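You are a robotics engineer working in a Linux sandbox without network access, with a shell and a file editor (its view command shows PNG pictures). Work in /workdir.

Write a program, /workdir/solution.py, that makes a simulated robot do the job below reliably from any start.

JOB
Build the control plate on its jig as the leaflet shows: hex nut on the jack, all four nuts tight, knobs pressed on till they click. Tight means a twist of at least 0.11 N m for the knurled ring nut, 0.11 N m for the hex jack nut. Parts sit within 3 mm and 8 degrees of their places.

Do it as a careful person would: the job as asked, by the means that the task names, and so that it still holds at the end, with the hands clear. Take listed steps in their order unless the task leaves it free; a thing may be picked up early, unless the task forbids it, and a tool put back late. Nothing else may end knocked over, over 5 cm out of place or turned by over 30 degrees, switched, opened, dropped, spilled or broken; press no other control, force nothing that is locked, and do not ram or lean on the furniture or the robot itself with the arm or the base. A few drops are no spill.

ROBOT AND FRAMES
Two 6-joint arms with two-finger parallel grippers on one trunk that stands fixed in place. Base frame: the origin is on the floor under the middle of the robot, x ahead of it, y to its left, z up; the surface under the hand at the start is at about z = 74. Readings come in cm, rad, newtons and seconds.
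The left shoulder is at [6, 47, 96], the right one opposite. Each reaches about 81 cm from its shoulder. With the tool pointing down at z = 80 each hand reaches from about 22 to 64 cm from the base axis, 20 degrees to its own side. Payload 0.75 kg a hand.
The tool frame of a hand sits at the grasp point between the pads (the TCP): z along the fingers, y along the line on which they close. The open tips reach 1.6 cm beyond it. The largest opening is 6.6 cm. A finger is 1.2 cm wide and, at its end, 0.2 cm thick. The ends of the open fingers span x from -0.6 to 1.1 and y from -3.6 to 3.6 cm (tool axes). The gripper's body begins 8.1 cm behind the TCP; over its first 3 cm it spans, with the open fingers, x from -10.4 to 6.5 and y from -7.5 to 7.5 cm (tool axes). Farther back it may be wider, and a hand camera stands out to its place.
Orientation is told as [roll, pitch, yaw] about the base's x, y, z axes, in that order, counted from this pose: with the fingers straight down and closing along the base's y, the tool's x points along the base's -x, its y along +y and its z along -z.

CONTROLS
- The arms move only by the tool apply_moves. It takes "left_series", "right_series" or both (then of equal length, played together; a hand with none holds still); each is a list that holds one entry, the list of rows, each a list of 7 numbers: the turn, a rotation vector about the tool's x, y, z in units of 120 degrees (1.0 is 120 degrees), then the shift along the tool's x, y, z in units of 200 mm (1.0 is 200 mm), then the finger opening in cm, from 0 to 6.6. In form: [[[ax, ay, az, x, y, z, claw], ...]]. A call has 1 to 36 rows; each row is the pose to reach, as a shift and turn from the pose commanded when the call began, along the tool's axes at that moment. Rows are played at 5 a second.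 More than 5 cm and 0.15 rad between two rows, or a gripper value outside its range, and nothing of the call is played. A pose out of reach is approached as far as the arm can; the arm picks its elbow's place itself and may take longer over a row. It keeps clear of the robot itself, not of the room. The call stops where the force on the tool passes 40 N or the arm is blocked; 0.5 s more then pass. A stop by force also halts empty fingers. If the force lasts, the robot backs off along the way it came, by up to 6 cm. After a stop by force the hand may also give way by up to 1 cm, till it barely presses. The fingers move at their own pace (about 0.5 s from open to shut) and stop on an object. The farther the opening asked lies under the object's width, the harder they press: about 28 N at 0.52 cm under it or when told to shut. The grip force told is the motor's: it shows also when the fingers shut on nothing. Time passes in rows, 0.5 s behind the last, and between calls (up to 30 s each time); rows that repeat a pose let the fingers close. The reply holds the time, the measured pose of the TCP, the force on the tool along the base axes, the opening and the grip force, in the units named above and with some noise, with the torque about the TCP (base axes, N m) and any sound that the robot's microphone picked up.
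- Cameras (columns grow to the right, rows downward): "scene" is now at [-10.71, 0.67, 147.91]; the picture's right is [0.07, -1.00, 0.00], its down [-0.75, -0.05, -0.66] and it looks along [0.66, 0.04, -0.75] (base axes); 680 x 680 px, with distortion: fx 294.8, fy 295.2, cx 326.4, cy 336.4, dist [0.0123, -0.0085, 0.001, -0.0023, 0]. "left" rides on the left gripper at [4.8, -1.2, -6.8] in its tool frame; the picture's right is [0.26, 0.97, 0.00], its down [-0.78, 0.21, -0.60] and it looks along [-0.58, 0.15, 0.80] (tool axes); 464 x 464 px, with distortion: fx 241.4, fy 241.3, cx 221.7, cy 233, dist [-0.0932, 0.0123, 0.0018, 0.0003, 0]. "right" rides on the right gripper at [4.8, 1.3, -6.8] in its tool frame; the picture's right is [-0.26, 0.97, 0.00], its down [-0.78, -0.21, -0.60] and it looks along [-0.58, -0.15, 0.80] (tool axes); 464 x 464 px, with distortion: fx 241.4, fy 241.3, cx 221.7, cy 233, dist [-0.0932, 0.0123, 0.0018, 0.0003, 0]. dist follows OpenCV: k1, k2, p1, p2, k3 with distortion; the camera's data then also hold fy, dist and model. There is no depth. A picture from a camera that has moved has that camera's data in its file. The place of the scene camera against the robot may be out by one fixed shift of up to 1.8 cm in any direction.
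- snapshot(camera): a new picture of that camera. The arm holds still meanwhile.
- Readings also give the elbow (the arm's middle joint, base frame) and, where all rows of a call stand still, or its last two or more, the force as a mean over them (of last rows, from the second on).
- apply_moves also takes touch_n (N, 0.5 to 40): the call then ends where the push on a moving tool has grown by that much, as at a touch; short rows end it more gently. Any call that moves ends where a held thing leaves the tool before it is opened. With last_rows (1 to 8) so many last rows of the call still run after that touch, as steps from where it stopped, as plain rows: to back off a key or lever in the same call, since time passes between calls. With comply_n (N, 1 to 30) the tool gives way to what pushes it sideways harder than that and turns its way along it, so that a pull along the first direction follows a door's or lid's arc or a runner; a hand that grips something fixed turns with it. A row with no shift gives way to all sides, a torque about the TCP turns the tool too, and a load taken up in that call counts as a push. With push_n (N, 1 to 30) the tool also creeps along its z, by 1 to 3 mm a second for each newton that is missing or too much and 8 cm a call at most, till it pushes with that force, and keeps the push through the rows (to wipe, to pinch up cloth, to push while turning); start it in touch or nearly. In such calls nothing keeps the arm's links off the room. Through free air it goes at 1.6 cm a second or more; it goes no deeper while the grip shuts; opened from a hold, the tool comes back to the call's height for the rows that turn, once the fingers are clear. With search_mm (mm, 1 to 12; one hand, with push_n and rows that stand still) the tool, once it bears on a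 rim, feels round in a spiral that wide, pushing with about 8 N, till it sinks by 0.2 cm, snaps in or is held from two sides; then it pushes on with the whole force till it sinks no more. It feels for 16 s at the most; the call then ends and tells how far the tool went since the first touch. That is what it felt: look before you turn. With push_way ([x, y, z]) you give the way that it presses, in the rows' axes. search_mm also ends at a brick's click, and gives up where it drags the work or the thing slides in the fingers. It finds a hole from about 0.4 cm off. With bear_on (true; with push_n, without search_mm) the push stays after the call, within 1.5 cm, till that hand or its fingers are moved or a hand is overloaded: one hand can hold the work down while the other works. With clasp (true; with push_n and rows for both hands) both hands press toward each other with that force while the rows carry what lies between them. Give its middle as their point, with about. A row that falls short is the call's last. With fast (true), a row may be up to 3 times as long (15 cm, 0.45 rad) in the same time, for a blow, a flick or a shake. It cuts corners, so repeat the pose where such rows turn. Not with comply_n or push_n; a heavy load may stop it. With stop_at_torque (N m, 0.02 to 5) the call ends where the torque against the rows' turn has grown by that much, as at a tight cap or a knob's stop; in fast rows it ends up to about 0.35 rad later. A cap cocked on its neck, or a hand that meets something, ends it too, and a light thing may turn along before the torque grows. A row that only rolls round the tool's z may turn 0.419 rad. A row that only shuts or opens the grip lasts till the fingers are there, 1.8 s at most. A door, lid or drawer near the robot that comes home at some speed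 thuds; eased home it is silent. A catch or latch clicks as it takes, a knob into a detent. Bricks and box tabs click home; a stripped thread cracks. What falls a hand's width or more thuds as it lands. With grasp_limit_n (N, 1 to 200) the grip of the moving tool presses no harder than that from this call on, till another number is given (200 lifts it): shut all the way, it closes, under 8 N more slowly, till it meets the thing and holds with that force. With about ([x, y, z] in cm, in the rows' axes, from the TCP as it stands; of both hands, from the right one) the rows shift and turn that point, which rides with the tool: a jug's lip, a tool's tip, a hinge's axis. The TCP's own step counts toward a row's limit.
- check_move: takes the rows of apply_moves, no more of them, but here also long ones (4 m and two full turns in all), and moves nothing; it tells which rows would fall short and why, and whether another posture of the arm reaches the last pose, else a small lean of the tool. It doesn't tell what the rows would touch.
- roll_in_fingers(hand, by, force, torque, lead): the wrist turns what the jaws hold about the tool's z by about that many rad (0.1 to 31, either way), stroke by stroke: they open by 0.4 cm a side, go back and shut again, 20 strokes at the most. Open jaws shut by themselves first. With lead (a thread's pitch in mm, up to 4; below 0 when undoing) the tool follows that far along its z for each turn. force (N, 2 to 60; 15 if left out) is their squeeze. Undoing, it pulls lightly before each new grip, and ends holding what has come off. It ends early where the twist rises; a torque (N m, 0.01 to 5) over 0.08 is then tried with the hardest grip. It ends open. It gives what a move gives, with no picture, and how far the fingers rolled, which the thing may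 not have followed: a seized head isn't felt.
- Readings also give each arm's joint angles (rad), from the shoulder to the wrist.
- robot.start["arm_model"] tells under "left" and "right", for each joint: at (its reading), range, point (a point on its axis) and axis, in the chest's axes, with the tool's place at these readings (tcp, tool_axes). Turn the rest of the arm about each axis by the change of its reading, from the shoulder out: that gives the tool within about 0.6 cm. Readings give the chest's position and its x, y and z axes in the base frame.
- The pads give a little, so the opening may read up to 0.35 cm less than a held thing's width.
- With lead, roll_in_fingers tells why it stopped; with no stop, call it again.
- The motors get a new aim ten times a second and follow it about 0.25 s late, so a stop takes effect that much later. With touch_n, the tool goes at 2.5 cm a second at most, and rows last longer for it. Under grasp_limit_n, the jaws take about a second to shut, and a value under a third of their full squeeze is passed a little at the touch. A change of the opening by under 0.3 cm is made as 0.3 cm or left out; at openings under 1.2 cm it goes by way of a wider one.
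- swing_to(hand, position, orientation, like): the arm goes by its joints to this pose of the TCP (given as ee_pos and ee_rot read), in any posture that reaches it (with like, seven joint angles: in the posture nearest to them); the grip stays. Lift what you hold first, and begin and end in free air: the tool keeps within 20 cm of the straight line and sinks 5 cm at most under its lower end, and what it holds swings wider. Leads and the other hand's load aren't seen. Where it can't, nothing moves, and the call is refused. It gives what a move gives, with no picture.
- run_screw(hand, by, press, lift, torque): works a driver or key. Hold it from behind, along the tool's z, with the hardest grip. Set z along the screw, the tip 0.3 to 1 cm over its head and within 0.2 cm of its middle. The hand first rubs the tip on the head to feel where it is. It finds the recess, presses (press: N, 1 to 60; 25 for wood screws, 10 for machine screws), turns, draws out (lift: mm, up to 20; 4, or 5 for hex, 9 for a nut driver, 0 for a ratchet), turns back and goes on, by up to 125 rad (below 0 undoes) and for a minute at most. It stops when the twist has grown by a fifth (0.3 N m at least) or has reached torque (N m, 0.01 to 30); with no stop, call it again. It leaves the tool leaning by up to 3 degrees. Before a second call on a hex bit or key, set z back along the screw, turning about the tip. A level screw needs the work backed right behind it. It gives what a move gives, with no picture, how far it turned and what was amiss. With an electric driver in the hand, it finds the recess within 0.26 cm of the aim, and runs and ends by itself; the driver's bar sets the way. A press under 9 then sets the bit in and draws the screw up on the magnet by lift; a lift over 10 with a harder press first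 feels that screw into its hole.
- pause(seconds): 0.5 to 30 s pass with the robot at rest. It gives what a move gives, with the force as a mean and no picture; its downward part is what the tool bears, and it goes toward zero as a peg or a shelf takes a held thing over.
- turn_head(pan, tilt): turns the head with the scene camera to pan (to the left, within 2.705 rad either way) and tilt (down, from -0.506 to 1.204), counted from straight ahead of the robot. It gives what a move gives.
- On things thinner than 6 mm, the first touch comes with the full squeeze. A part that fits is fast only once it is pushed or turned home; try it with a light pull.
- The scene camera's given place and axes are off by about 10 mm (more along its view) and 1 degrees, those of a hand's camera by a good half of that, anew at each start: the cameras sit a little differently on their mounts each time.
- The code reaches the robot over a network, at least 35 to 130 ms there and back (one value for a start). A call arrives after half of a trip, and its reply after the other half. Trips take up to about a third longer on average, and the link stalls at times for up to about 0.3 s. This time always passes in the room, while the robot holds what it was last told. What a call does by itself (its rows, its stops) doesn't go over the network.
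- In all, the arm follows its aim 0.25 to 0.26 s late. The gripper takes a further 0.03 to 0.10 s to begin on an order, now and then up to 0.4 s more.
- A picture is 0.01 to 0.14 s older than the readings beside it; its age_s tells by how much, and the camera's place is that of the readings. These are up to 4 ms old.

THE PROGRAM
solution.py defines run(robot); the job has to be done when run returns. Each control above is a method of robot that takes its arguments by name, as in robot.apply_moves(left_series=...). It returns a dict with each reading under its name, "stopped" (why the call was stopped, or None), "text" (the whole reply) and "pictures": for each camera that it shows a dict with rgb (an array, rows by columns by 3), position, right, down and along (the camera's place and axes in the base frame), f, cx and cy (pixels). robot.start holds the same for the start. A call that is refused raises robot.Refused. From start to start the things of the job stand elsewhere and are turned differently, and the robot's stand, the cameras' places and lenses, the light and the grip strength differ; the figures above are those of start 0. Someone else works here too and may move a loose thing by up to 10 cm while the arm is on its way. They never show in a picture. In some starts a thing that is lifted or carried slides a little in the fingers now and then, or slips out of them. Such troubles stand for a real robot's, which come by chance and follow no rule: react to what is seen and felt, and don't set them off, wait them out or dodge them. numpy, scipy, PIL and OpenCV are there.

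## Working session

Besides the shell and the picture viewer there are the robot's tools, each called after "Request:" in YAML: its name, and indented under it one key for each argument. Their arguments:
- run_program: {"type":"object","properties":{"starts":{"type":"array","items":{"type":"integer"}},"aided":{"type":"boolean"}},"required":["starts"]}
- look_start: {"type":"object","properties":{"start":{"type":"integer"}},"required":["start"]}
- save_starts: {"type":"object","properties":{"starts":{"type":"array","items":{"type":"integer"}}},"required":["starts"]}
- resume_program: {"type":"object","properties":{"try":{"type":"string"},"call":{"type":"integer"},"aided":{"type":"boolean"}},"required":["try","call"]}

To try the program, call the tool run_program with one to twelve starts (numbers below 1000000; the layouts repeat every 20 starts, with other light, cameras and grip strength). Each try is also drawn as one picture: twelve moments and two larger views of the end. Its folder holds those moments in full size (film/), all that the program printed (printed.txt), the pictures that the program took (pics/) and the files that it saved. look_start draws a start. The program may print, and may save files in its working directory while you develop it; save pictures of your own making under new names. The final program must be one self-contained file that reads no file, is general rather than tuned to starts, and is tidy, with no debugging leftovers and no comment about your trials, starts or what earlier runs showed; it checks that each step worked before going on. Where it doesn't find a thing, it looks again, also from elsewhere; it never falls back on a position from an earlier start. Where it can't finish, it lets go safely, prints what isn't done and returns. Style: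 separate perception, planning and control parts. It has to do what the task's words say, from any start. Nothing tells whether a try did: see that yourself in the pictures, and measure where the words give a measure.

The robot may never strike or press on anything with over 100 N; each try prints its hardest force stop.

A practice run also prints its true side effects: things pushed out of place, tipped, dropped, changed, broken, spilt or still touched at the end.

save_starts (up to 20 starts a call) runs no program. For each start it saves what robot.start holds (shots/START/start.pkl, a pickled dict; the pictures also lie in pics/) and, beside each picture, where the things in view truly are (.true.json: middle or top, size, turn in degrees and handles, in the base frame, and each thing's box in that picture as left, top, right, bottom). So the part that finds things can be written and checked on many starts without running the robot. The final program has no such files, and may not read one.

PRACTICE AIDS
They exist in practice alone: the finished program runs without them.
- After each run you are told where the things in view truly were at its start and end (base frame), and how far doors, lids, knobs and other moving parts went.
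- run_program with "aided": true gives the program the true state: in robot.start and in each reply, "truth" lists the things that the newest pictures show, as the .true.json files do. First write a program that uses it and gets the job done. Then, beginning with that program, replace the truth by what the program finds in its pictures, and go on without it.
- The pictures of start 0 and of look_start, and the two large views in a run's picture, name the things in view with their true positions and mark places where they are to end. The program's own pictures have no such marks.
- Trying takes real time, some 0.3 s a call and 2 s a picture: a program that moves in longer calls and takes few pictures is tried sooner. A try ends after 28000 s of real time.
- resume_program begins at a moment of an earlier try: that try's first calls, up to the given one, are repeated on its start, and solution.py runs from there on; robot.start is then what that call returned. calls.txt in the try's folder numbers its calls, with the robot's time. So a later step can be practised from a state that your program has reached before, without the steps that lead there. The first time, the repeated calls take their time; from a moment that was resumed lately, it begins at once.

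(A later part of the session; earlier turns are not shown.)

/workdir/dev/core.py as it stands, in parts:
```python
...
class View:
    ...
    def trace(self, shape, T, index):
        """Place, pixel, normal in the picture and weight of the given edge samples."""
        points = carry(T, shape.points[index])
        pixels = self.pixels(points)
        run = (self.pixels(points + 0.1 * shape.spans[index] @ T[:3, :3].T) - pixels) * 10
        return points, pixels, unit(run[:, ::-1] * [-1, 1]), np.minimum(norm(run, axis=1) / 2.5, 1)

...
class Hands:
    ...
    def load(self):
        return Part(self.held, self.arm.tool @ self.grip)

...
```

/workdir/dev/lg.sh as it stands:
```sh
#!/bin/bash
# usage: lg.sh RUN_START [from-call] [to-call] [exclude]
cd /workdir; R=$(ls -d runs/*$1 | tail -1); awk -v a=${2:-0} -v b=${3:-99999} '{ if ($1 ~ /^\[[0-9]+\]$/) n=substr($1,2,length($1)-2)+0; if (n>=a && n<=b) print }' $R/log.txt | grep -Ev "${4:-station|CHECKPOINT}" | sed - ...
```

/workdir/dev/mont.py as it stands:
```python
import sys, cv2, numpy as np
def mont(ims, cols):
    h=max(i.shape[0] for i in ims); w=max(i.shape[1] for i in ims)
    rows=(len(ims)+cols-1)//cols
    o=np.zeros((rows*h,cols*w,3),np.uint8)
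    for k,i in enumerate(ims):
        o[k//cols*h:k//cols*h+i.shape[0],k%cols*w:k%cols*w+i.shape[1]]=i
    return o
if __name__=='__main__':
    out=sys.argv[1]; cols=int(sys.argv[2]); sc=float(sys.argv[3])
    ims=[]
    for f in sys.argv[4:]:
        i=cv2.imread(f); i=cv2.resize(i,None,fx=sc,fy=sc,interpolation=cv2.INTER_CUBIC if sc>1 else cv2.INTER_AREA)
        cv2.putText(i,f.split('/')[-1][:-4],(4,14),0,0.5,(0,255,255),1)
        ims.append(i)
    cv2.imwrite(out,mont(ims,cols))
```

```bash
cd /workdir && W=260 bash dev/lg.sh 041_start168 595 760 | head -120
```

```text
[595] TEXT right stopped in row 3 (right hand): the torque grew by the amount asked; the commanded pose is now the measured one ["right joints allow a turn about the tool's z of: [4.887, -1.047]", 'stopped in row 3 (right hand): the torque grew by the amount a
[595] stroke [0.13] 0 0.700 0.118 True [0.03 -0.05 -0.23] [0.209 -6.361 3.678] [-1.8 1.1 2.2] 1.430 -0.001
[596] stroke [] 0 0.120 0.081 False [-0.09 0.11 0.28] [0.206 -6.381 3.651] [2.6 1.9 4.9] 1.450 -0.044
[599] TASK fetch ring nut 2.100 t 845.500 cpu 60 real 1710
[599] plan ring nut 0.553 right [6.189 -21.501 1.6 ] 16.002 False True [0. 2.1 3.95]
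[603] found [6.189 -21.501 0. ] [('ring nut', [6.2, -21.5, 1.6], 1, 0, 0.7)]
[603] plan ring nut 0.553 right [6.189 -21.502 1.6 ] 16.005 False True [0. 2.1 3.95]
[605] seen ring nut 0.748 [0.028 -0.01 0.001 0. 0. 0.007]
[609] glide 3 [0.078 0.045 0.105]
[610] grip [0.078 0.045 0.105] 1.560 23.300 [6.417 -21.453 1.565]
[611] held ring nut 0.695 0.695 [0.007 -0.007 0.009 0.001 -0. -0. ]
[614] held ring nut 0.761 0.761 [-0.01 0.007 -0.003 -0.005 0.004 0.001]
[621] glide 7 [0.033 0.037 0.122]
[625] sink 4 0.117 [0.031 0.034 0.058] [-4.4 -5.3 2.4]
[629] sight ring nut 2.100 seated 0.987 1.622 0.749 [-0.023 2.071 3.885] 1.475 0.045
[629] TASK fasten ring nut 2.100 t 881.800 cpu 62 real 1745
[635] glide 1 [-0.036 -0.038 0.125]
[636] regrip [-0.036 -0.038 0.125] 1.560 [0.083 1.901 3.71 ]
[639] stroke [True, 0.07] 0.000 5.200 5.198 False [0.1 0.18 0.07] [0.094 2.073 3.627] [7.2 -7.2 6.6] 1.560 -0.006
[644] glide 1 [0.035 -0.043 0.244]
[645] regrip [0.035 -0.043 0.244] 1.590 [-0.016 1.995 3.632]
[648] stroke [True, 0.07] 0.000 5.200 5.197 False [-0.01 -0.03 0.04] [0.001 2.107 3.547] [8.8 -8.2 4.3] 1.560 -0.008
[650] nut 10.395 0.670 [-0.014 2.106 3.73 ] 1.094 0.001
[655] glide 2 [0.047 -0.014 0.235]
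[656] regrip [0.047 -0.014 0.235] 1.630 [-0.063 2.033 3.426]
[657] TEXT left stopped in row 4 (left hand): the torque grew by the amount asked; the commanded pose is now the measured one ["left joints allow a turn about the tool's z of: [4.712, -1.222]", 'stopped in row 4 (left hand): the torque grew by the amount asked
[657] stroke [True, 0.07] 0.000 5.200 0.908 True [-0.12 -0.19 -0.06] [-0.087 2.045 3.478] [-6.9 10.2 -1. ] 1.590 -0.000
[659] nut 11.303 0.706 [-0.037 2.097 3.683] 0.049 0.000
[664] glide 4 [0.072 0.101 0.135]
[665] regrip [0.072 0.101 0.135] 1.610 [-0.006 1.829 3.557]
[668] stroke [True, 0.07] 0.000 5.200 5.182 False [0.17 0.22 0.05] [0.207 2.015 3.478] [9.7 -10.7 7.3] 1.590 -0.021
[676] glide 4 [0.019 -0.029 0.12 ]
[677] regrip [0.019 -0.029 0.12 ] 1.610 [-0.037 1.985 3.512]
[680] stroke [True, 0.07] 0.000 5.200 5.190 False [-0.18 -0.24 0.07] [0.006 2.106 3.486] [-7.3 9.9 0.1] 1.610 -0.014
[682] nut 21.675 0.577 [-0.042 2.118 3.55 ] 1.097 0.000
[692] glide 7 [0.12 -0.046 0.284]
[693] regrip [0.12 -0.046 0.284] 1.680 [0.035 1.978 3.295]
[701] glide 6 [-0.078 -0.005 -0.085]
[702] regrip [-0.078 -0.005 -0.085] 1.590 [0.082 1.958 3.664]
[705] stroke [True, 0.07] 0.000 5.200 5.194 False [-0.3 -0.16 0.07] [0.069 2.106 3.578] [-9.4 10.1 0.3] 1.590 -0.010
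[715] glide 6 [0.02 -0.176 0.141]
[716] regrip [0.02 -0.176 0.141] 1.560 [-0.031 2.14 3.63 ]
[717] TEXT left stopped in row 2 (left hand): the torque grew by the amount asked; the commanded pose is now the measured one ["left joints allow a turn about the tool's z of: [5.585, -0.524]", 'stopped in row 2 (left hand): the torque grew by the amount asked
[717] stroke [True, 0.07] 0.000 5.200 0.074 True [-0.09 -0.14 -0.11] [-0.034 1.908 4.16 ] [-13.3 14.6 0.3] 1.590 -0.000
[719] nut 26.944 0.213 [-0.068 2.119 3.539] 0.323 0.000
[719] TROUBLE the ring nut is not to be seen on its post
[726] sight ring nut 2.100 seated 0.994 1.616 0.498 [0.034 1.973 4.182] 1.928 0.566
[726] INSPECTED ring nut 2.100 seated
[726] TASK fasten ring nut 2.100 t 1023.000 cpu 63 real 2077
[731] TEXT left stopped in row 3 (left hand): the force on the tool passed its limit at 57 N (the readings are from after the stop); the commanded pose is now the measured one ["left joints allow a turn about the tool's z of: [5.585, -0.349]", 'heard: thud', '
[731] TROUBLE the arm was stopped
[732] TEXT left None ["left joints allow a turn about the tool's z of: [5.585, -0.349]", 'heard: thud', 'stops so far: 1, the hardest at 57 N']
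[739] sight ring nut 2.100 askew 1.000 1.680 0.547 [0.003 1.93 4.307] 6.081 0.427
[741] sight ring nut 2.100 askew 1.000 1.680 0.685 [0.088 1.879 4.306] 4.793 0.526
[741] INSPECTED ring nut 2.100 askew
[741] TASK fasten ring nut 2.100 t 1042.400 cpu 64 real 2224
[744] TEXT left stopped in row 4 (left hand): the force on the tool passed its limit at 48 N (the readings are from after the stop); the commanded pose is now the measured one ["left joints allow a turn about the tool's z of: [5.585, -0.349]", 'heard: thud', '
[744] TROUBLE the arm was stopped
[746] TEXT left None ["left joints allow a turn about the tool's z of: [5.585, -0.349]", 'heard: thud', 'stops so far: 2, the hardest at 57 N']
[752] sight ring nut 2.100 askew 0.992 1.701 0.575 [0.358 2.025 4.512] 12.415 1.786
[754] sight ring nut 2.100 askew 0.938 1.682 0.484 [0.186 2.039 4.536] 2.152 0.440
[754] INSPECTED ring nut 2.100 askew
[754] TASK fasten ring nut 2.100 t 1059.200 cpu 65 real 2387
[760] TEXT left None ["left joints allow a turn about the tool's z of: [5.585, -0.349]", 'heard: thud', 'stops so far: 2, the hardest at 57 N']
[760] glide 3 [0.059 0.103 0.366]
```

```bash
cd /workdir && ls runs/041_start168 | awk -F_ '/^o0[67]/' | tr '\n' ' '; ls runs/041_start168/pics | tail -40 | tr '\n' ' '; ls runs/041_start168/film
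```

```text
o0603_found.jpg o0605_seen.jpg o0611_held.jpg o0614_held.jpg o0629_sight.jpg o0650_nut.jpg o0659_nut.jpg o0682_nut.jpg o0719_nut.jpg o0726_sight.jpg o0739_sight.jpg o0741_sight.jpg o0752_sight.jpg o0754_sight.jpg o0791_sight.jpg o0793_sight.jpg 775_left.json 775_left.png 782_left.json 782_left.png 785_left.json 785_left.png 795_left.json 795_left.png 797_left.json 797_left.png 799_left.json 799_left.png 808_left.json 808_left.png 810_left.json 810_left.png 812_left.json 812_left.png 848_left.json 848_left.png 850_left.json 850_left.png 852_left.json 852_left.png 883_left.json 883_left.png 885_left.json 885_left.png 887_left.json 887_left.png 920_left.json 920_left.png 922_left.json 922_left.png 924_left.json 924_left.png 964_left.json 964_left.png 967_left.json 967_left.png 00_0s.png
01_36s.png
02_90s.png
03_133s.png
04_194s.png
05_306s.png
06_430s.png
07_659s.png
08_777s.png
09_912s.png
10_1125s.png
11_1247s.png
```

```bash
cd /workdir && R=runs/041_start168; python3 dev/mont.py /tmp/m.png 4 1 $R/o0650_nut.jpg $R/o0659_nut.jpg $R/o0682_nut.jpg $R/o0719_nut.jpg $R/o0726_sight.jpg $R/o0739_sight.jpg $R/o0741_sight.jpg $R/o0752_sight.jpg; cat dev/tr.py; python3 dev/tr.py 041_start168 680 733
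```

```text
import sys,pickle,glob,numpy as np
np.set_printoptions(precision=0,suppress=True,linewidth=220)
R=sorted(glob.glob(f'/workdir/runs/*{sys.argv[1]}'))[-1]; a,b=int(sys.argv[2]),int(sys.argv[3])
f=open(R+'/trace.pkl','rb'); last=None
def I(v): return '['+' '.join(f'{x:4.0f}' for x in v)+']'
while True:
    try: d=pickle.load(f)
    except EOFError: break
    if a<=d['n']<=b and last is not None and last['side']==d['side']:
        print(d['n'],'/'.join(d['who'][1:3])[:18].ljust(18),'tip',' '.join(f'{x:6.2f}' for x in d['tip']),'do',I((d['order']-last['order'])[:5]*1e3),'dq',I((d['q']-last['q'])[:5]*1e3),'lag',I((d['q']-d['order'])[:5]*1e3),'u',I(d['used'][:3]*10),'F',I(d['force']),f"{d['opening']:.2f}",'STOP' if d['stopped'] else '')
    if d['n']==b: print('lagmodel',d['lag']*1e3,'q',np.round(d['q']*1000))
    last=d
680 follow/turn_nut    tip   0.01   2.11   3.49 do [   0    0    0    3    3] dq [   1   -3    5    1    2] lag [   2    7   18   -2  -13] u [   9   10    1] F [  -7   10    0] 1.61 
681 relax/screw_down   tip   0.11   2.05   3.50 do [   2  -17    9   -2  -12] dq [   1    2   -4   -0   -1] lag [   1   27    5    0   -2] u [  10    5    9] F [   8   -8    1] 2.60 
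683 follow/take_nut    tip  -0.16   2.19   3.41 do [   0    0    0    6  -25] dq [  -1   -0    3    3  -25] lag [   0   26    9   -2   -2] u [   5    5    5] F [  -2    4   -1] 2.60 
684 follow/take_nut    tip  -0.19   2.03   3.37 do [   0    0    0    7   27] dq [   0   -0    2   10   22] lag [   0   26   11    1   -6] u [   5    5    5] F [   3   -3    0] 2.60 
685 follow/take_nut    tip  -0.16   1.96   3.37 do [   0    0    0   -3    2] dq [  -1    1   -3   -3    3] lag [  -1   27    8    1   -6] u [   5    5    5] F [   3   -3   -1] 2.60 
686 follow/move        tip  -0.18   2.08   3.48 do [  -7    9    7   18   -3] dq [  -3    1   -6   13   12] lag [   3   20   -5   -5    9] u [   0   10   10] F [  -2    2    2] 2.60 
687 nudge/glide        tip  -0.16   2.03   3.43 do [   0    0   -0    2   -9] dq [  -1   -2    6    3   -8] lag [   2   18    1   -4   10] u [   0   10   10] F [ -11   13    1] 2.60 
688 follow/move        tip  -0.06   2.16   3.63 do [   6   -0    0    0    9] dq [   2   -3   -2    1    6] lag [  -2   15   -1   -3    7] u [  10   10   10] F [   3   -5    2] 2.60 
689 nudge/glide        tip  -0.02   2.07   3.30 do [  -0    0   -0   -6   -8] dq [  -0    1    9   -1  -16] lag [  -2   16    8    2   -1] u [  10   10   10] F [   8   -9    4] 2.60 
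690 follow/move        tip  -0.14   1.87   3.88 do [  -6   -0    0    4    8] dq [  -3   -2  -16   -2   18] lag [   1   15   -9   -4    9] u [   0   10   10] F [   4   -4    2] 2.60 
691 nudge/glide        tip  -0.22   2.09   3.30 do [   0    4   -0    7   -4] dq [  -1   -1   21    7  -15] lag [   0   10   12   -4   -2] u [   0   10   10] F [ -12   14    1] 2.60 
692 nudge/glide        tip  -0.14   2.02   3.31 do [   0    0   -0    3  -11] dq [  -1    7  -13    4    6] lag [  -1   16   -1   -4   14] u [   1   10   10] F [  -8    8    3] 2.62 
693 clamp/take_nut     tip   0.04   1.98   3.30 do [   0    3    1    0    0] dq [   1   -5   10    2  -15] lag [  -0    9    7   -1   -0] u [   1   10   10] F [  11  -12   10] 1.68 
694 relax/take_nut     tip   0.09   2.00   3.31 do [  -0  -16   -2   -2    1] dq [   1   -7   13    1  -11] lag [   1   18   22    1  -12] u [   0    5    8] F [   6   -6    2] 2.58 
695 follow/move        tip  -0.09   2.24   3.68 do [   0  -38   -3    0   14] dq [   0   -6   -0   -0   20] lag [   1   50   25    1   -7] u [   5    0    2] F [  -2    3   -4] 2.58 
696 nudge/glide        tip   0.12   1.83   4.04 do [  -0    0   -0   -6  -18] dq [  -0    0  -13   -4   -5] lag [   1   50   12    3    6] u [   5    0    2] F [  -2    4   -3] 2.58 
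697 nudge/glide        tip  -0.06   1.90   4.08 do [  -0   37    0   -1   12] dq [  -1    1   -3   -3   11] lag [   0   14    9    1    5] u [   5   10    2] F [ -13   16    1] 2.58 
698 nudge/glide        tip   0.05   1.79   3.67 do [   0    4    0    5   -9] dq [   0    0   13   -0  -24] lag [   1   10   22   -5  -11] u [   5   10    2] F [  -1    2    1] 2.58 
699 nudge/glide        tip  -0.03   1.90   3.75 do [   0    0    0    3    8] dq [  -1   -0   -3    2   10] lag [  -0   10   20   -6   -9] u [   5   10    2] F [  -6    8    2] 2.58 
700 nudge/glide        tip  -0.09   1.99   3.76 do [   0    2    0    3    0] dq [   0   -1    2    0    4] lag [   0    7   21   -8   -6] u [   5   10    2] F [  -9   10    1] 2.58 
701 nudge/glide        tip   0.06   1.98   3.67 do [   0    2   -0    2  -11] dq [  -0    4   -6    5   -1] lag [  -0    9   15   -5    4] u [   5   10    2] F [ -13   14    1] 2.58 
702 clamp/take_nut     tip   0.08   1.96   3.66 do [   0    3    1    0    0] dq [  -1    4   -8    2    5] lag [  -1   10    7   -3    8] u [   5   10    3] F [  -3    4    4] 1.59 
703 follow/turn_nut    tip  -0.07   2.15   3.59 do [   0    0    0  -16  -12] dq [   2    4   -6  -11  -18] lag [   1   14    1    2    2] u [   5   10    3] F [  10  -12   10] 1.59 
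704 follow/turn_nut    tip   0.12   2.15   3.57 do [   0    0    0    0   29] dq [  -2    0    1   -5   22] lag [  -1   15    1   -3   -5] u [   5   10    3] F [  -2    2    3] 1.59 
705 follow/turn_nut    tip   0.07   2.11   3.58 do [   0    0    0    4    1] dq [  -0   -0    1    3    4] lag [  -1   14    2   -4   -2] u [   5   10    3] F [  -9   10    0] 1.59 
706 relax/screw_down   tip   0.14   2.09   3.68 do [  -1  -11   -8   -5   -1] dq [   0    1   -5    1    2] lag [   0   25    5    2    1] u [   2    7    0] F [   7  -10    1] 2.60 
707 follow/take_nut    tip  -0.08   2.24   3.73 do [   0    0    0    4  -19] dq [  -0    2   -5    4  -16] lag [   0   27   -1    1    5] u [   5    5    5] F [   8   -8    1] 2.60 
708 follow/take_nut    tip  -0.27   2.13   3.45 do [   0    0    0    8   23] dq [   0    0    9    7   19] lag [   0   27    9    0    2] u [   5    5    5] F [  -5    5   -0] 2.60 
709 follow/take_nut    tip  -0.17   2.12   3.47 do [   0    0    0   -2    2] dq [  -0   -0    0   -1    1] lag [   0   27    9    1   -0] u [   5    5    5] F [  -1    1   -0] 2.60 
710 follow/move        tip  -0.09   2.18   3.54 do [   7    9   10  -11   -7] dq [   4   -0   -2   -6    2] lag [  -3   17   -3    6    9] u [  10   10   10] F [   4   -4    2] 2.60 
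711 nudge/glide        tip  -0.05   2.07   3.29 do [  -0    0   -0   -3  -10] dq [   2    0    8   -6  -15] lag [  -2   18    5    3    4] u [  10   10   10] F [   9  -12    7] 2.60 
712 follow/move        tip  -0.33   2.28   3.33 do [  -6   -0    0    6   10] dq [  -2   -2    3    3   14] lag [   2   16    8   -0    8] u [   0   10   10] F [  -3    5    2] 2.60 
713 follow/move        tip  -0.24   2.17   3.48 do [   6    0    0   -3    0] dq [  -0    1   -7    1    1] lag [  -4   16    2    3    9] u [  10   10   10] F [ -13   14    1] 2.60 
714 nudge/glide        tip  -0.03   2.03   3.37 do [   0    0   -0    4  -14] dq [   1    1    3    0  -15] lag [  -3   17    4   -1    8] u [  10   10   10] F [  -2    1    2] 2.60 
715 follow/move        tip  -0.04   2.15   3.45 do [   0   -0    0   -4   14] dq [   2   -0   -2   -2    7] lag [  -1   17    2    1    1] u [  10   10   10] F [  -5    5    1] 2.60 
716 clamp/take_nut     tip  -0.03   2.14   3.63 do [   0    3    1    0    0] dq [   1   -4    2   -3    0] lag [   0   10    3   -2    1] u [  10   10   10] F [  -1    1    8] 1.56 
717 follow/turn_nut    tip  -0.03   1.91   4.16 do [   0    0    0  -12  -37] dq [  -1  -10    3   -4   -4] lag [  -1   -1    6    6   34] u [  10   10   10] F [ -13   15    0] 1.59 STOP
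718 relax/screw_down   tip   0.19   1.58   5.07 do [  -1  -25   -4    5   35] dq [  -1  -12   -7    1   -1] lag [  -1   13    3    2   -2] u [   5    5    5] F [   4   -5    3] 2.58 
720 relax/let_go       tip   0.18   1.61   5.17 do [  -1  -12   -7    1   -1] dq [   0   -5    7   -0   -3] lag [   0   19   17    0   -4] u [   2    2    0] F [  -9   11   -0] 2.58 
721 grip/let_go        tip   0.20   1.62   5.03 do [   0    0    0    0    0] dq [  -0    2   -0    1   -2] lag [   0   22   16    2   -6] u [   5    5    5] F [  10  -10    0] 3.77 
722 follow/move        tip   0.23   1.70   6.88 do [   0  -45  -41    0   64] dq [   1   -8  -47    1   63] lag [   1   60   10    2   -7] u [   5    0    0] F [  14  -17   -1] 3.77 
723 follow/move        tip   0.22   1.70   6.90 do [   0    0    0    0    0] dq [   0   -0   -0    0    1] lag [   1   59   10    2   -6] u [   5    0    0] F [  11  -12   -2] 3.77 
724 go/look_at         tip   0.16   1.78   7.14 do [   0    0    0    0    0] dq [   0   -4    0   -0    8] lag [   1   55   10    2    2] u [   5    0    0] F [  -1    2   -5] 3.77 
725 follow/move        tip  -1.07   3.19   8.40 do [  -6 -353  692    7 -623] dq [  -7 -357  675    9 -613] lag [  -0   51   -7    4   11] u [   0    0   10] F [  10  -11   -3] 6.58 
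727 follow/move        tip  -0.19   1.98   6.90 do [   6  343 -574   -2  538] dq [   5  299 -554   -4  526] lag [  -2    8   13    2   -1] u [  10   10    0] F [ -12   15    0] 2.58 
728 follow/move        tip   0.04   1.90   6.65 do [   1   71 -134    0  100] dq [   0   79 -149    0  111] lag [  -3   16   -2    2   10] u [  10   10    0] F [ -14   16   -0] 2.58 
730 follow/move        tip   0.18   1.73   4.96 do [   0   17   38    0  -53] dq [   0   15   26   -0  -52] lag [  -3   14  -14    2   12] u [  10   10   10] F [   3   -4    3] 2.58 
731 nudge/glide        tip  -0.03   2.02   4.65 do [  -0    7    0   -1    7] dq [   2   -1   13   -3    2] lag [  -1    6   -1   -0    7] u [  10   10   10] F [  -4    6    2] 2.58 STOP
732 relax/let_go       tip   0.05   1.76   5.54 do [  -0  -24   -5   -2    3] dq [  -3  -31   32    3  -25] lag [  -3   -0   35    4  -21] u [   5    5    5] F [   7   -8    2] 2.58 
733 grip/let_go        tip   0.26   1.71   6.08 do [   0    0    0    0    0] dq [   1  -11    4    4   -5] lag [  -3  -12   39    8  -26] u [   5    5    5] F [  -2    2    2] 3.77 
lagmodel [[-3. 13. -5.  1. -1. -4.]
 [ 2. 48. 12.  2.  8.  2.]] q [ -859.  -316.   445.     5.  1396. -2593.]
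```

View /tmp/m.png

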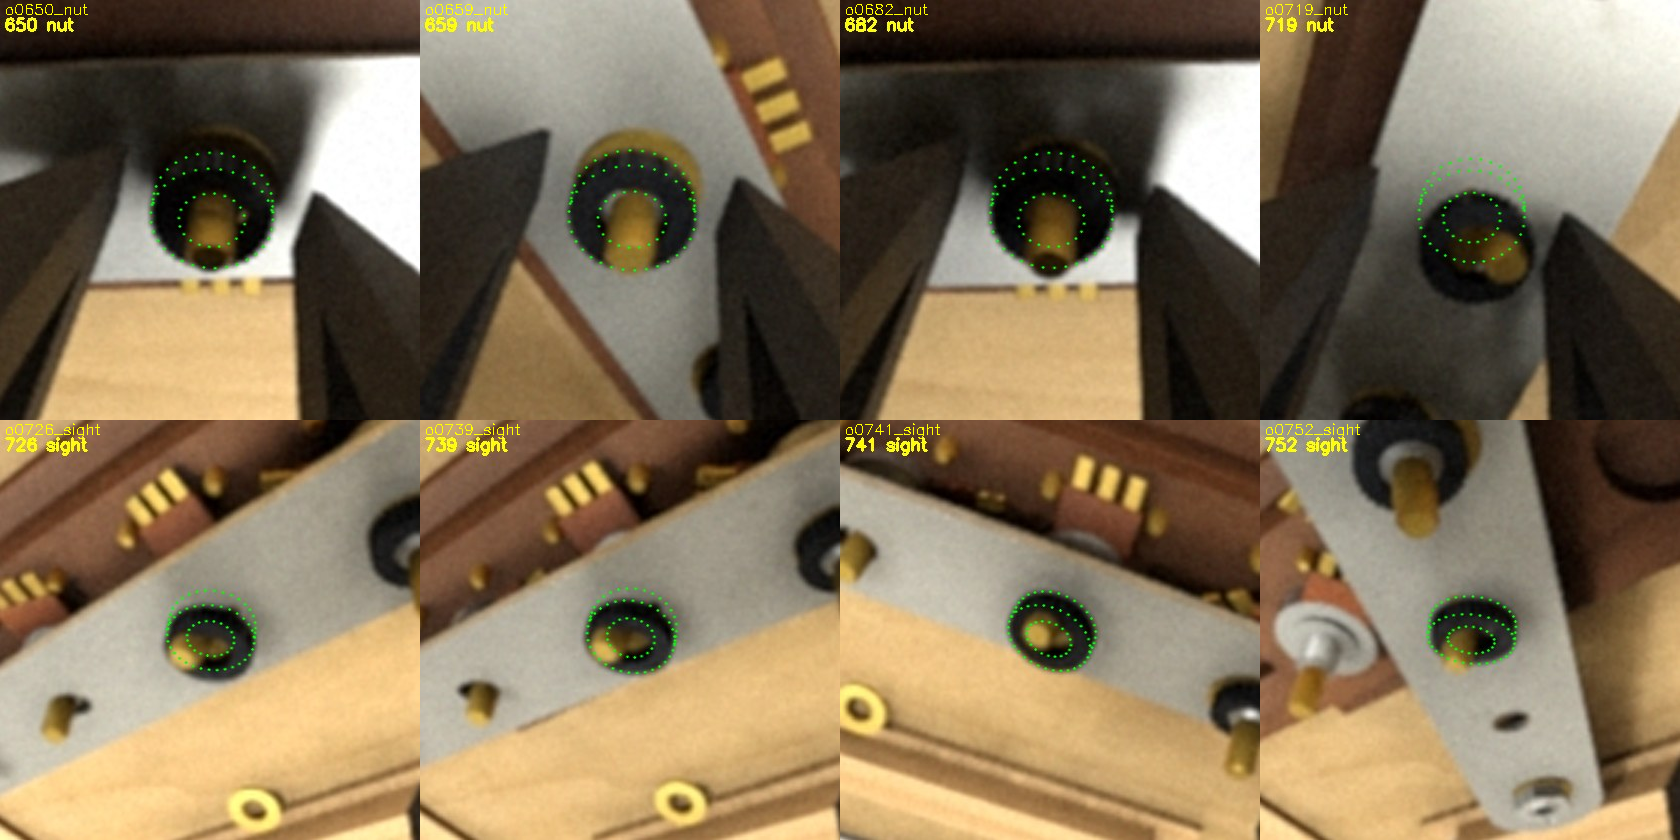

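```bash
cd /workdir && cat > dev/t40.py <<'EOF'
import sys,pickle,glob,numpy as np
rows=[]
for R in sorted(glob.glob('/workdir/runs/0[34]*_start*')):
    try: f=open(R+'/trace.pkl','rb')
    except: continue
    last=None; seq=[]
    while True:
        try: d=pickle.load(f)
        except Exception: break
        if last is not None and last['side']==d['side'] and d['who'][1]=='follow' and d['who'][2]=='take_nut' and last['who'][2]=='take_nut' and last['who'][1]=='follow':
            seq.append((d['side'],round(d['tip'][1]/2.1)*2.1,d['q'][2],abs(d['q'][2]-last['q'][2])*1e3,np.hypot(*d['force'][:2]),d['q'][4]))
        last=d
    for key in sorted({(s[0],s[1]) for s in seq}):
        a=np.array([s[2:] for s in seq if s[:2]==key])
        if len(a)>3: rows.append((a[:,0].mean(),R.split('/')[-1],key,a[:,1].mean(),a[:,1].max(),a[:,2].mean(),a[:,2].max(),len(a),a[:,3].mean()))
rows.sort()
for r in rows:
    if r[0]<0.75 or r[3]>1: print(f'bend {r[0]:.2f} {r[1]} L{int(r[1].split("start")[1])%20} {r[2][0]} {r[2][1]:.1f} dq {r[3]:.1f} {r[4]:.1f} F {r[5]:.1f} {r[6]:.1f} n {r[7]} pitch {r[8]:.2f}')
print(len(rows))
EOF
python3 dev/t40.py
```

```text
bend 0.38 034_start128 L8 right -2.1 dq 9.4 32.9 F 7.9 16.1 n 13 pitch 1.46
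bend 0.39 041_start163 L3 right -2.1 dq 6.1 17.2 F 9.8 15.4 n 14 pitch 1.44
bend 0.39 034_start123 L3 right -2.1 dq 4.7 12.2 F 8.5 13.1 n 14 pitch 1.44
bend 0.39 041_start163 L3 left 2.1 dq 5.1 11.1 F 8.2 14.1 n 14 pitch 1.43
bend 0.40 035_start149 L9 right -6.3 dq 6.4 18.8 F 7.0 12.0 n 13 pitch 1.39
bend 0.40 041_start169 L9 right -6.3 dq 6.7 16.9 F 8.1 13.7 n 13 pitch 1.39
bend 0.40 034_start128 L8 left 2.1 dq 6.2 16.7 F 10.6 17.5 n 12 pitch 1.42
bend 0.40 041_start161 L1 left 6.3 dq 6.6 16.9 F 8.9 16.4 n 14 pitch 1.39
bend 0.41 034_start123 L3 left 2.1 dq 8.7 17.7 F 10.6 19.7 n 14 pitch 1.41
bend 0.41 035_start157 L17 left -2.1 dq 6.4 14.4 F 6.8 13.6 n 14 pitch 1.44
bend 0.42 035_start157 L17 right -6.3 dq 7.1 21.9 F 7.0 12.2 n 12 pitch 1.36
bend 0.42 041_start168 L8 left 2.1 dq 3.0 9.4 F 7.2 15.4 n 10 pitch 1.40
bend 0.42 034_start142 L2 right -2.1 dq 9.2 14.9 F 8.9 16.4 n 15 pitch 1.41
bend 0.44 035_start162 L2 right -2.1 dq 7.3 19.8 F 7.8 17.5 n 14 pitch 1.38
bend 0.44 041_start161 L1 right 2.1 dq 7.3 17.7 F 10.5 13.8 n 14 pitch 1.43
bend 0.48 034_start124 L4 right 2.1 dq 5.9 15.6 F 7.6 15.5 n 14 pitch 1.39
bend 0.48 041_start164 L4 right 2.1 dq 6.4 19.2 F 8.0 17.8 n 14 pitch 1.39
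bend 0.48 034_start126 L6 left -6.3 dq 6.0 15.4 F 8.1 16.0 n 12 pitch 1.43
bend 0.50 035_start146 L6 left -6.3 dq 4.2 7.3 F 6.5 10.4 n 13 pitch 1.41
bend 0.50 041_start166 L6 left -6.3 dq 4.7 9.5 F 8.9 14.5 n 12 pitch 1.41
bend 0.52 035_start149 L9 left -2.1 dq 4.3 8.1 F 5.7 13.7 n 14 pitch 1.34
bend 0.53 041_start169 L9 left -2.1 dq 3.6 9.2 F 8.0 14.9 n 14 pitch 1.34
bend 0.57 034_start130 L10 left -6.3 dq 2.7 7.4 F 5.5 14.4 n 13 pitch 1.31
bend 0.58 041_start170 L10 left -6.3 dq 2.8 8.6 F 6.7 14.9 n 13 pitch 1.32
bend 0.64 034_start133 L13 right -6.3 dq 2.4 5.8 F 6.6 12.9 n 13 pitch 1.32
bend 0.66 035_start153 L13 right -6.3 dq 2.1 4.7 F 3.7 8.4 n 12 pitch 1.32
bend 0.67 034_start127 L7 right -6.3 dq 4.3 14.2 F 5.1 11.6 n 12 pitch 1.29
bend 0.67 041_start167 L7 right -6.3 dq 3.0 7.4 F 4.4 10.7 n 13 pitch 1.28
bend 0.70 041_start172 L12 left 2.1 dq 2.1 6.4 F 5.2 9.3 n 14 pitch 1.31
bend 0.70 034_start128 L8 right -6.3 dq 2.7 9.7 F 4.5 10.9 n 13 pitch 1.32
bend 0.72 034_start132 L12 left 2.1 dq 3.1 8.7 F 6.2 13.8 n 14 pitch 1.29
bend 0.72 041_start168 L8 right -6.3 dq 1.9 5.2 F 5.0 10.8 n 12 pitch 1.30
bend 0.72 035_start152 L12 left 2.1 dq 3.4 11.0 F 6.1 14.8 n 14 pitch 1.29
bend 0.73 034_start142 L2 right -6.3 dq 2.5 6.2 F 6.5 9.7 n 13 pitch 1.25
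bend 0.74 035_start157 L17 left 2.1 dq 4.7 10.2 F 4.9 10.1 n 14 pitch 1.29
bend 0.74 034_start123 L3 right -6.3 dq 2.9 10.9 F 4.5 9.8 n 13 pitch 1.27
bend 0.75 041_start163 L3 right -6.3 dq 3.7 11.4 F 4.2 10.8 n 13 pitch 1.26
bend 0.75 035_start162 L2 right -6.3 dq 1.8 4.3 F 4.1 13.1 n 13 pitch 1.23
bend 0.75 041_start168 L8 left 6.3 dq 2.5 7.3 F 4.9 11.2 n 15 pitch 1.24
bend 0.75 041_start163 L3 left 6.3 dq 2.8 5.4 F 5.5 12.5 n 14 pitch 1.24
bend 0.76 041_start161 L1 right -2.1 dq 1.6 3.7 F 4.3 9.8 n 14 pitch 1.29
bend 0.76 035_start152 L12 right -2.1 dq 3.2 10.7 F 4.7 9.8 n 14 pitch 1.26
bend 0.76 041_start172 L12 right -2.1 dq 3.3 9.5 F 5.2 9.9 n 14 pitch 1.26
bend 0.76 034_start128 L8 left 6.3 dq 2.2 6.5 F 4.5 9.9 n 14 pitch 1.24
bend 0.76 034_start123 L3 left 6.3 dq 2.1 5.5 F 3.8 11.9 n 14 pitch 1.23
bend 0.77 034_start124 L4 right -2.1 dq 2.6 9.2 F 4.2 10.1 n 14 pitch 1.26
bend 0.77 041_start164 L4 right -2.1 dq 2.5 10.3 F 3.9 8.9 n 14 pitch 1.24
bend 0.79 034_start126 L6 left -2.1 dq 1.9 5.6 F 3.7 10.8 n 14 pitch 1.28
bend 0.80 041_start166 L6 left -2.1 dq 2.4 7.0 F 6.9 11.4 n 14 pitch 1.27
bend 0.80 035_start146 L6 left -2.1 dq 1.4 3.4 F 5.1 11.0 n 14 pitch 1.27
bend 0.81 041_start165 L5 right 6.3 dq 3.2 11.5 F 4.6 8.7 n 14 pitch 1.27
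bend 0.81 035_start149 L9 left 2.1 dq 2.8 7.8 F 4.4 10.0 n 14 pitch 1.21
bend 0.82 034_start125 L5 right 6.3 dq 2.4 8.2 F 4.0 9.2 n 14 pitch 1.26
bend 0.84 041_start169 L9 left 2.1 dq 1.9 5.0 F 3.8 11.1 n 14 pitch 1.19
bend 0.84 041_start167 L7 left -2.1 dq 1.7 4.0 F 3.9 9.4 n 14 pitch 1.18
bend 0.85 034_start127 L7 left -2.1 dq 2.1 4.9 F 3.1 6.3 n 14 pitch 1.17
bend 0.85 034_start133 L13 left -2.1 dq 2.2 4.2 F 4.1 8.0 n 14 pitch 1.17
bend 0.86 034_start131 L11 right 6.3 dq 1.9 5.2 F 5.2 10.4 n 14 pitch 1.23
bend 0.86 035_start153 L13 left -2.1 dq 1.6 3.2 F 3.9 9.6 n 14 pitch 1.15
bend 0.86 041_start160 L0 left -6.3 dq 2.3 5.2 F 4.1 9.9 n 13 pitch 1.18
bend 0.86 035_start151 L11 right 6.3 dq 2.0 6.5 F 5.2 11.2 n 14 pitch 1.23
bend 0.86 034_start130 L10 left -2.1 dq 1.8 4.4 F 4.7 12.1 n 14 pitch 1.18
bend 0.87 041_start171 L11 right 6.3 dq 2.1 7.7 F 4.4 10.7 n 14 pitch 1.22
bend 0.87 041_start170 L10 left -2.1 dq 1.4 2.5 F 4.5 8.5 n 14 pitch 1.17
bend 0.96 041_start164 L4 right -6.3 dq 1.5 3.2 F 3.9 9.2 n 13 pitch 1.15
bend 0.97 034_start124 L4 right -6.3 dq 2.3 5.1 F 3.2 9.8 n 13 pitch 1.14
bend 0.97 041_start172 L12 left 6.3 dq 1.7 4.5 F 3.3 6.6 n 14 pitch 1.18
bend 0.97 041_start161 L1 right -6.3 dq 2.4 6.1 F 3.3 8.5 n 13 pitch 1.18
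bend 0.98 035_start152 L12 left 6.3 dq 1.5 5.4 F 3.3 10.1 n 14 pitch 1.15
bend 0.99 035_start152 L12 right -6.3 dq 1.3 4.7 F 4.0 7.8 n 13 pitch 1.16
bend 1.00 035_start157 L17 left 6.3 dq 2.0 6.6 F 3.5 9.5 n 14 pitch 1.15
bend 1.00 041_start166 L6 left 2.1 dq 1.4 4.6 F 4.1 9.2 n 14 pitch 1.17
bend 1.00 041_start172 L12 right -6.3 dq 2.1 4.1 F 2.8 6.3 n 12 pitch 1.14
bend 1.03 035_start149 L9 left 6.3 dq 1.7 5.6 F 3.3 8.0 n 14 pitch 1.11
bend 1.03 035_start146 L6 left 2.1 dq 1.7 3.6 F 4.6 9.8 n 14 pitch 1.15
bend 1.03 034_start126 L6 left 2.1 dq 1.0 2.2 F 4.1 9.2 n 14 pitch 1.14
bend 1.05 034_start125 L5 right 2.1 dq 2.4 6.8 F 4.3 8.1 n 14 pitch 1.15
bend 1.05 041_start169 L9 left 6.3 dq 1.5 4.0 F 4.7 9.1 n 14 pitch 1.08
bend 1.06 041_start170 L10 left 2.1 dq 1.5 3.2 F 2.5 8.4 n 14 pitch 1.10
bend 1.06 041_start165 L5 right 2.1 dq 1.9 5.0 F 3.1 7.2 n 14 pitch 1.14
bend 1.07 034_start130 L10 left 2.1 dq 1.5 3.4 F 3.3 7.0 n 14 pitch 1.07
bend 1.07 041_start167 L7 left 2.1 dq 1.8 5.3 F 3.1 6.7 n 14 pitch 1.07
bend 1.08 035_start147 L7 left 2.1 dq 1.8 5.1 F 3.4 7.5 n 14 pitch 1.06
bend 1.08 035_start153 L13 left 2.1 dq 1.6 3.2 F 2.1 6.0 n 14 pitch 1.05
bend 1.09 034_start127 L7 left 2.1 dq 1.6 5.4 F 3.1 8.3 n 14 pitch 1.04
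bend 1.09 034_start131 L11 right 2.1 dq 1.7 5.2 F 2.1 6.0 n 14 pitch 1.11
bend 1.09 035_start151 L11 right 2.1 dq 1.8 3.6 F 2.9 7.1 n 14 pitch 1.11
bend 1.09 041_start160 L0 left -2.1 dq 1.8 4.2 F 3.5 8.2 n 14 pitch 1.07
bend 1.10 034_start133 L13 left 2.1 dq 1.3 2.9 F 2.2 4.4 n 14 pitch 1.03
bend 1.11 041_start171 L11 right 2.1 dq 1.1 3.2 F 2.6 6.2 n 14 pitch 1.10
bend 1.18 041_start166 L6 left 6.3 dq 1.2 3.6 F 3.8 9.7 n 14 pitch 1.08
bend 1.19 035_start146 L6 left 6.3 dq 1.7 4.5 F 2.7 6.4 n 14 pitch 1.07
bend 1.19 034_start126 L6 left 6.3 dq 1.5 4.1 F 3.4 6.4 n 14 pitch 1.07
bend 1.23 041_start165 L5 right -2.1 dq 1.2 3.2 F 2.7 6.5 n 14 pitch 1.06
bend 1.24 041_start170 L10 left 6.3 dq 1.4 6.6 F 2.3 6.3 n 14 pitch 0.99
bend 1.24 034_start130 L10 left 6.3 dq 1.1 2.5 F 3.3 8.8 n 14 pitch 0.98
bend 1.24 034_start125 L5 right -2.1 dq 1.4 4.1 F 3.6 7.0 n 14 pitch 1.06
bend 1.27 034_start131 L11 right -2.1 dq 1.3 4.0 F 2.1 5.7 n 14 pitch 1.03
bend 1.27 034_start133 L13 left 6.3 dq 1.1 2.6 F 3.0 6.8 n 14 pitch 0.96
bend 1.27 034_start127 L7 left 6.3 dq 1.3 3.9 F 2.3 6.4 n 14 pitch 0.96
bend 1.28 041_start167 L7 left 6.3 dq 1.5 4.1 F 3.9 7.9 n 14 pitch 0.96
bend 1.28 035_start153 L13 left 6.3 dq 1.2 3.1 F 2.5 5.8 n 14 pitch 0.95
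bend 1.28 041_start171 L11 right -2.1 dq 1.1 2.7 F 3.2 7.6 n 14 pitch 1.02
bend 1.39 041_start165 L5 right -6.3 dq 1.4 4.2 F 2.8 5.9 n 13 pitch 0.98
bend 1.40 034_start125 L5 right -6.3 dq 1.3 3.0 F 2.4 5.2 n 13 pitch 0.97
bend 1.42 041_start160 L0 left 6.3 dq 1.4 2.9 F 2.9 5.6 n 14 pitch 0.92
bend 1.43 034_start131 L11 right -6.3 dq 1.0 2.1 F 2.3 7.3 n 13 pitch 0.95
bend 1.43 041_start171 L11 right -6.3 dq 1.2 3.0 F 2.9 6.9 n 13 pitch 0.94
bend 1.44 035_start151 L11 right -6.3 dq 1.2 3.3 F 2.0 6.5 n 13 pitch 0.94
111
```

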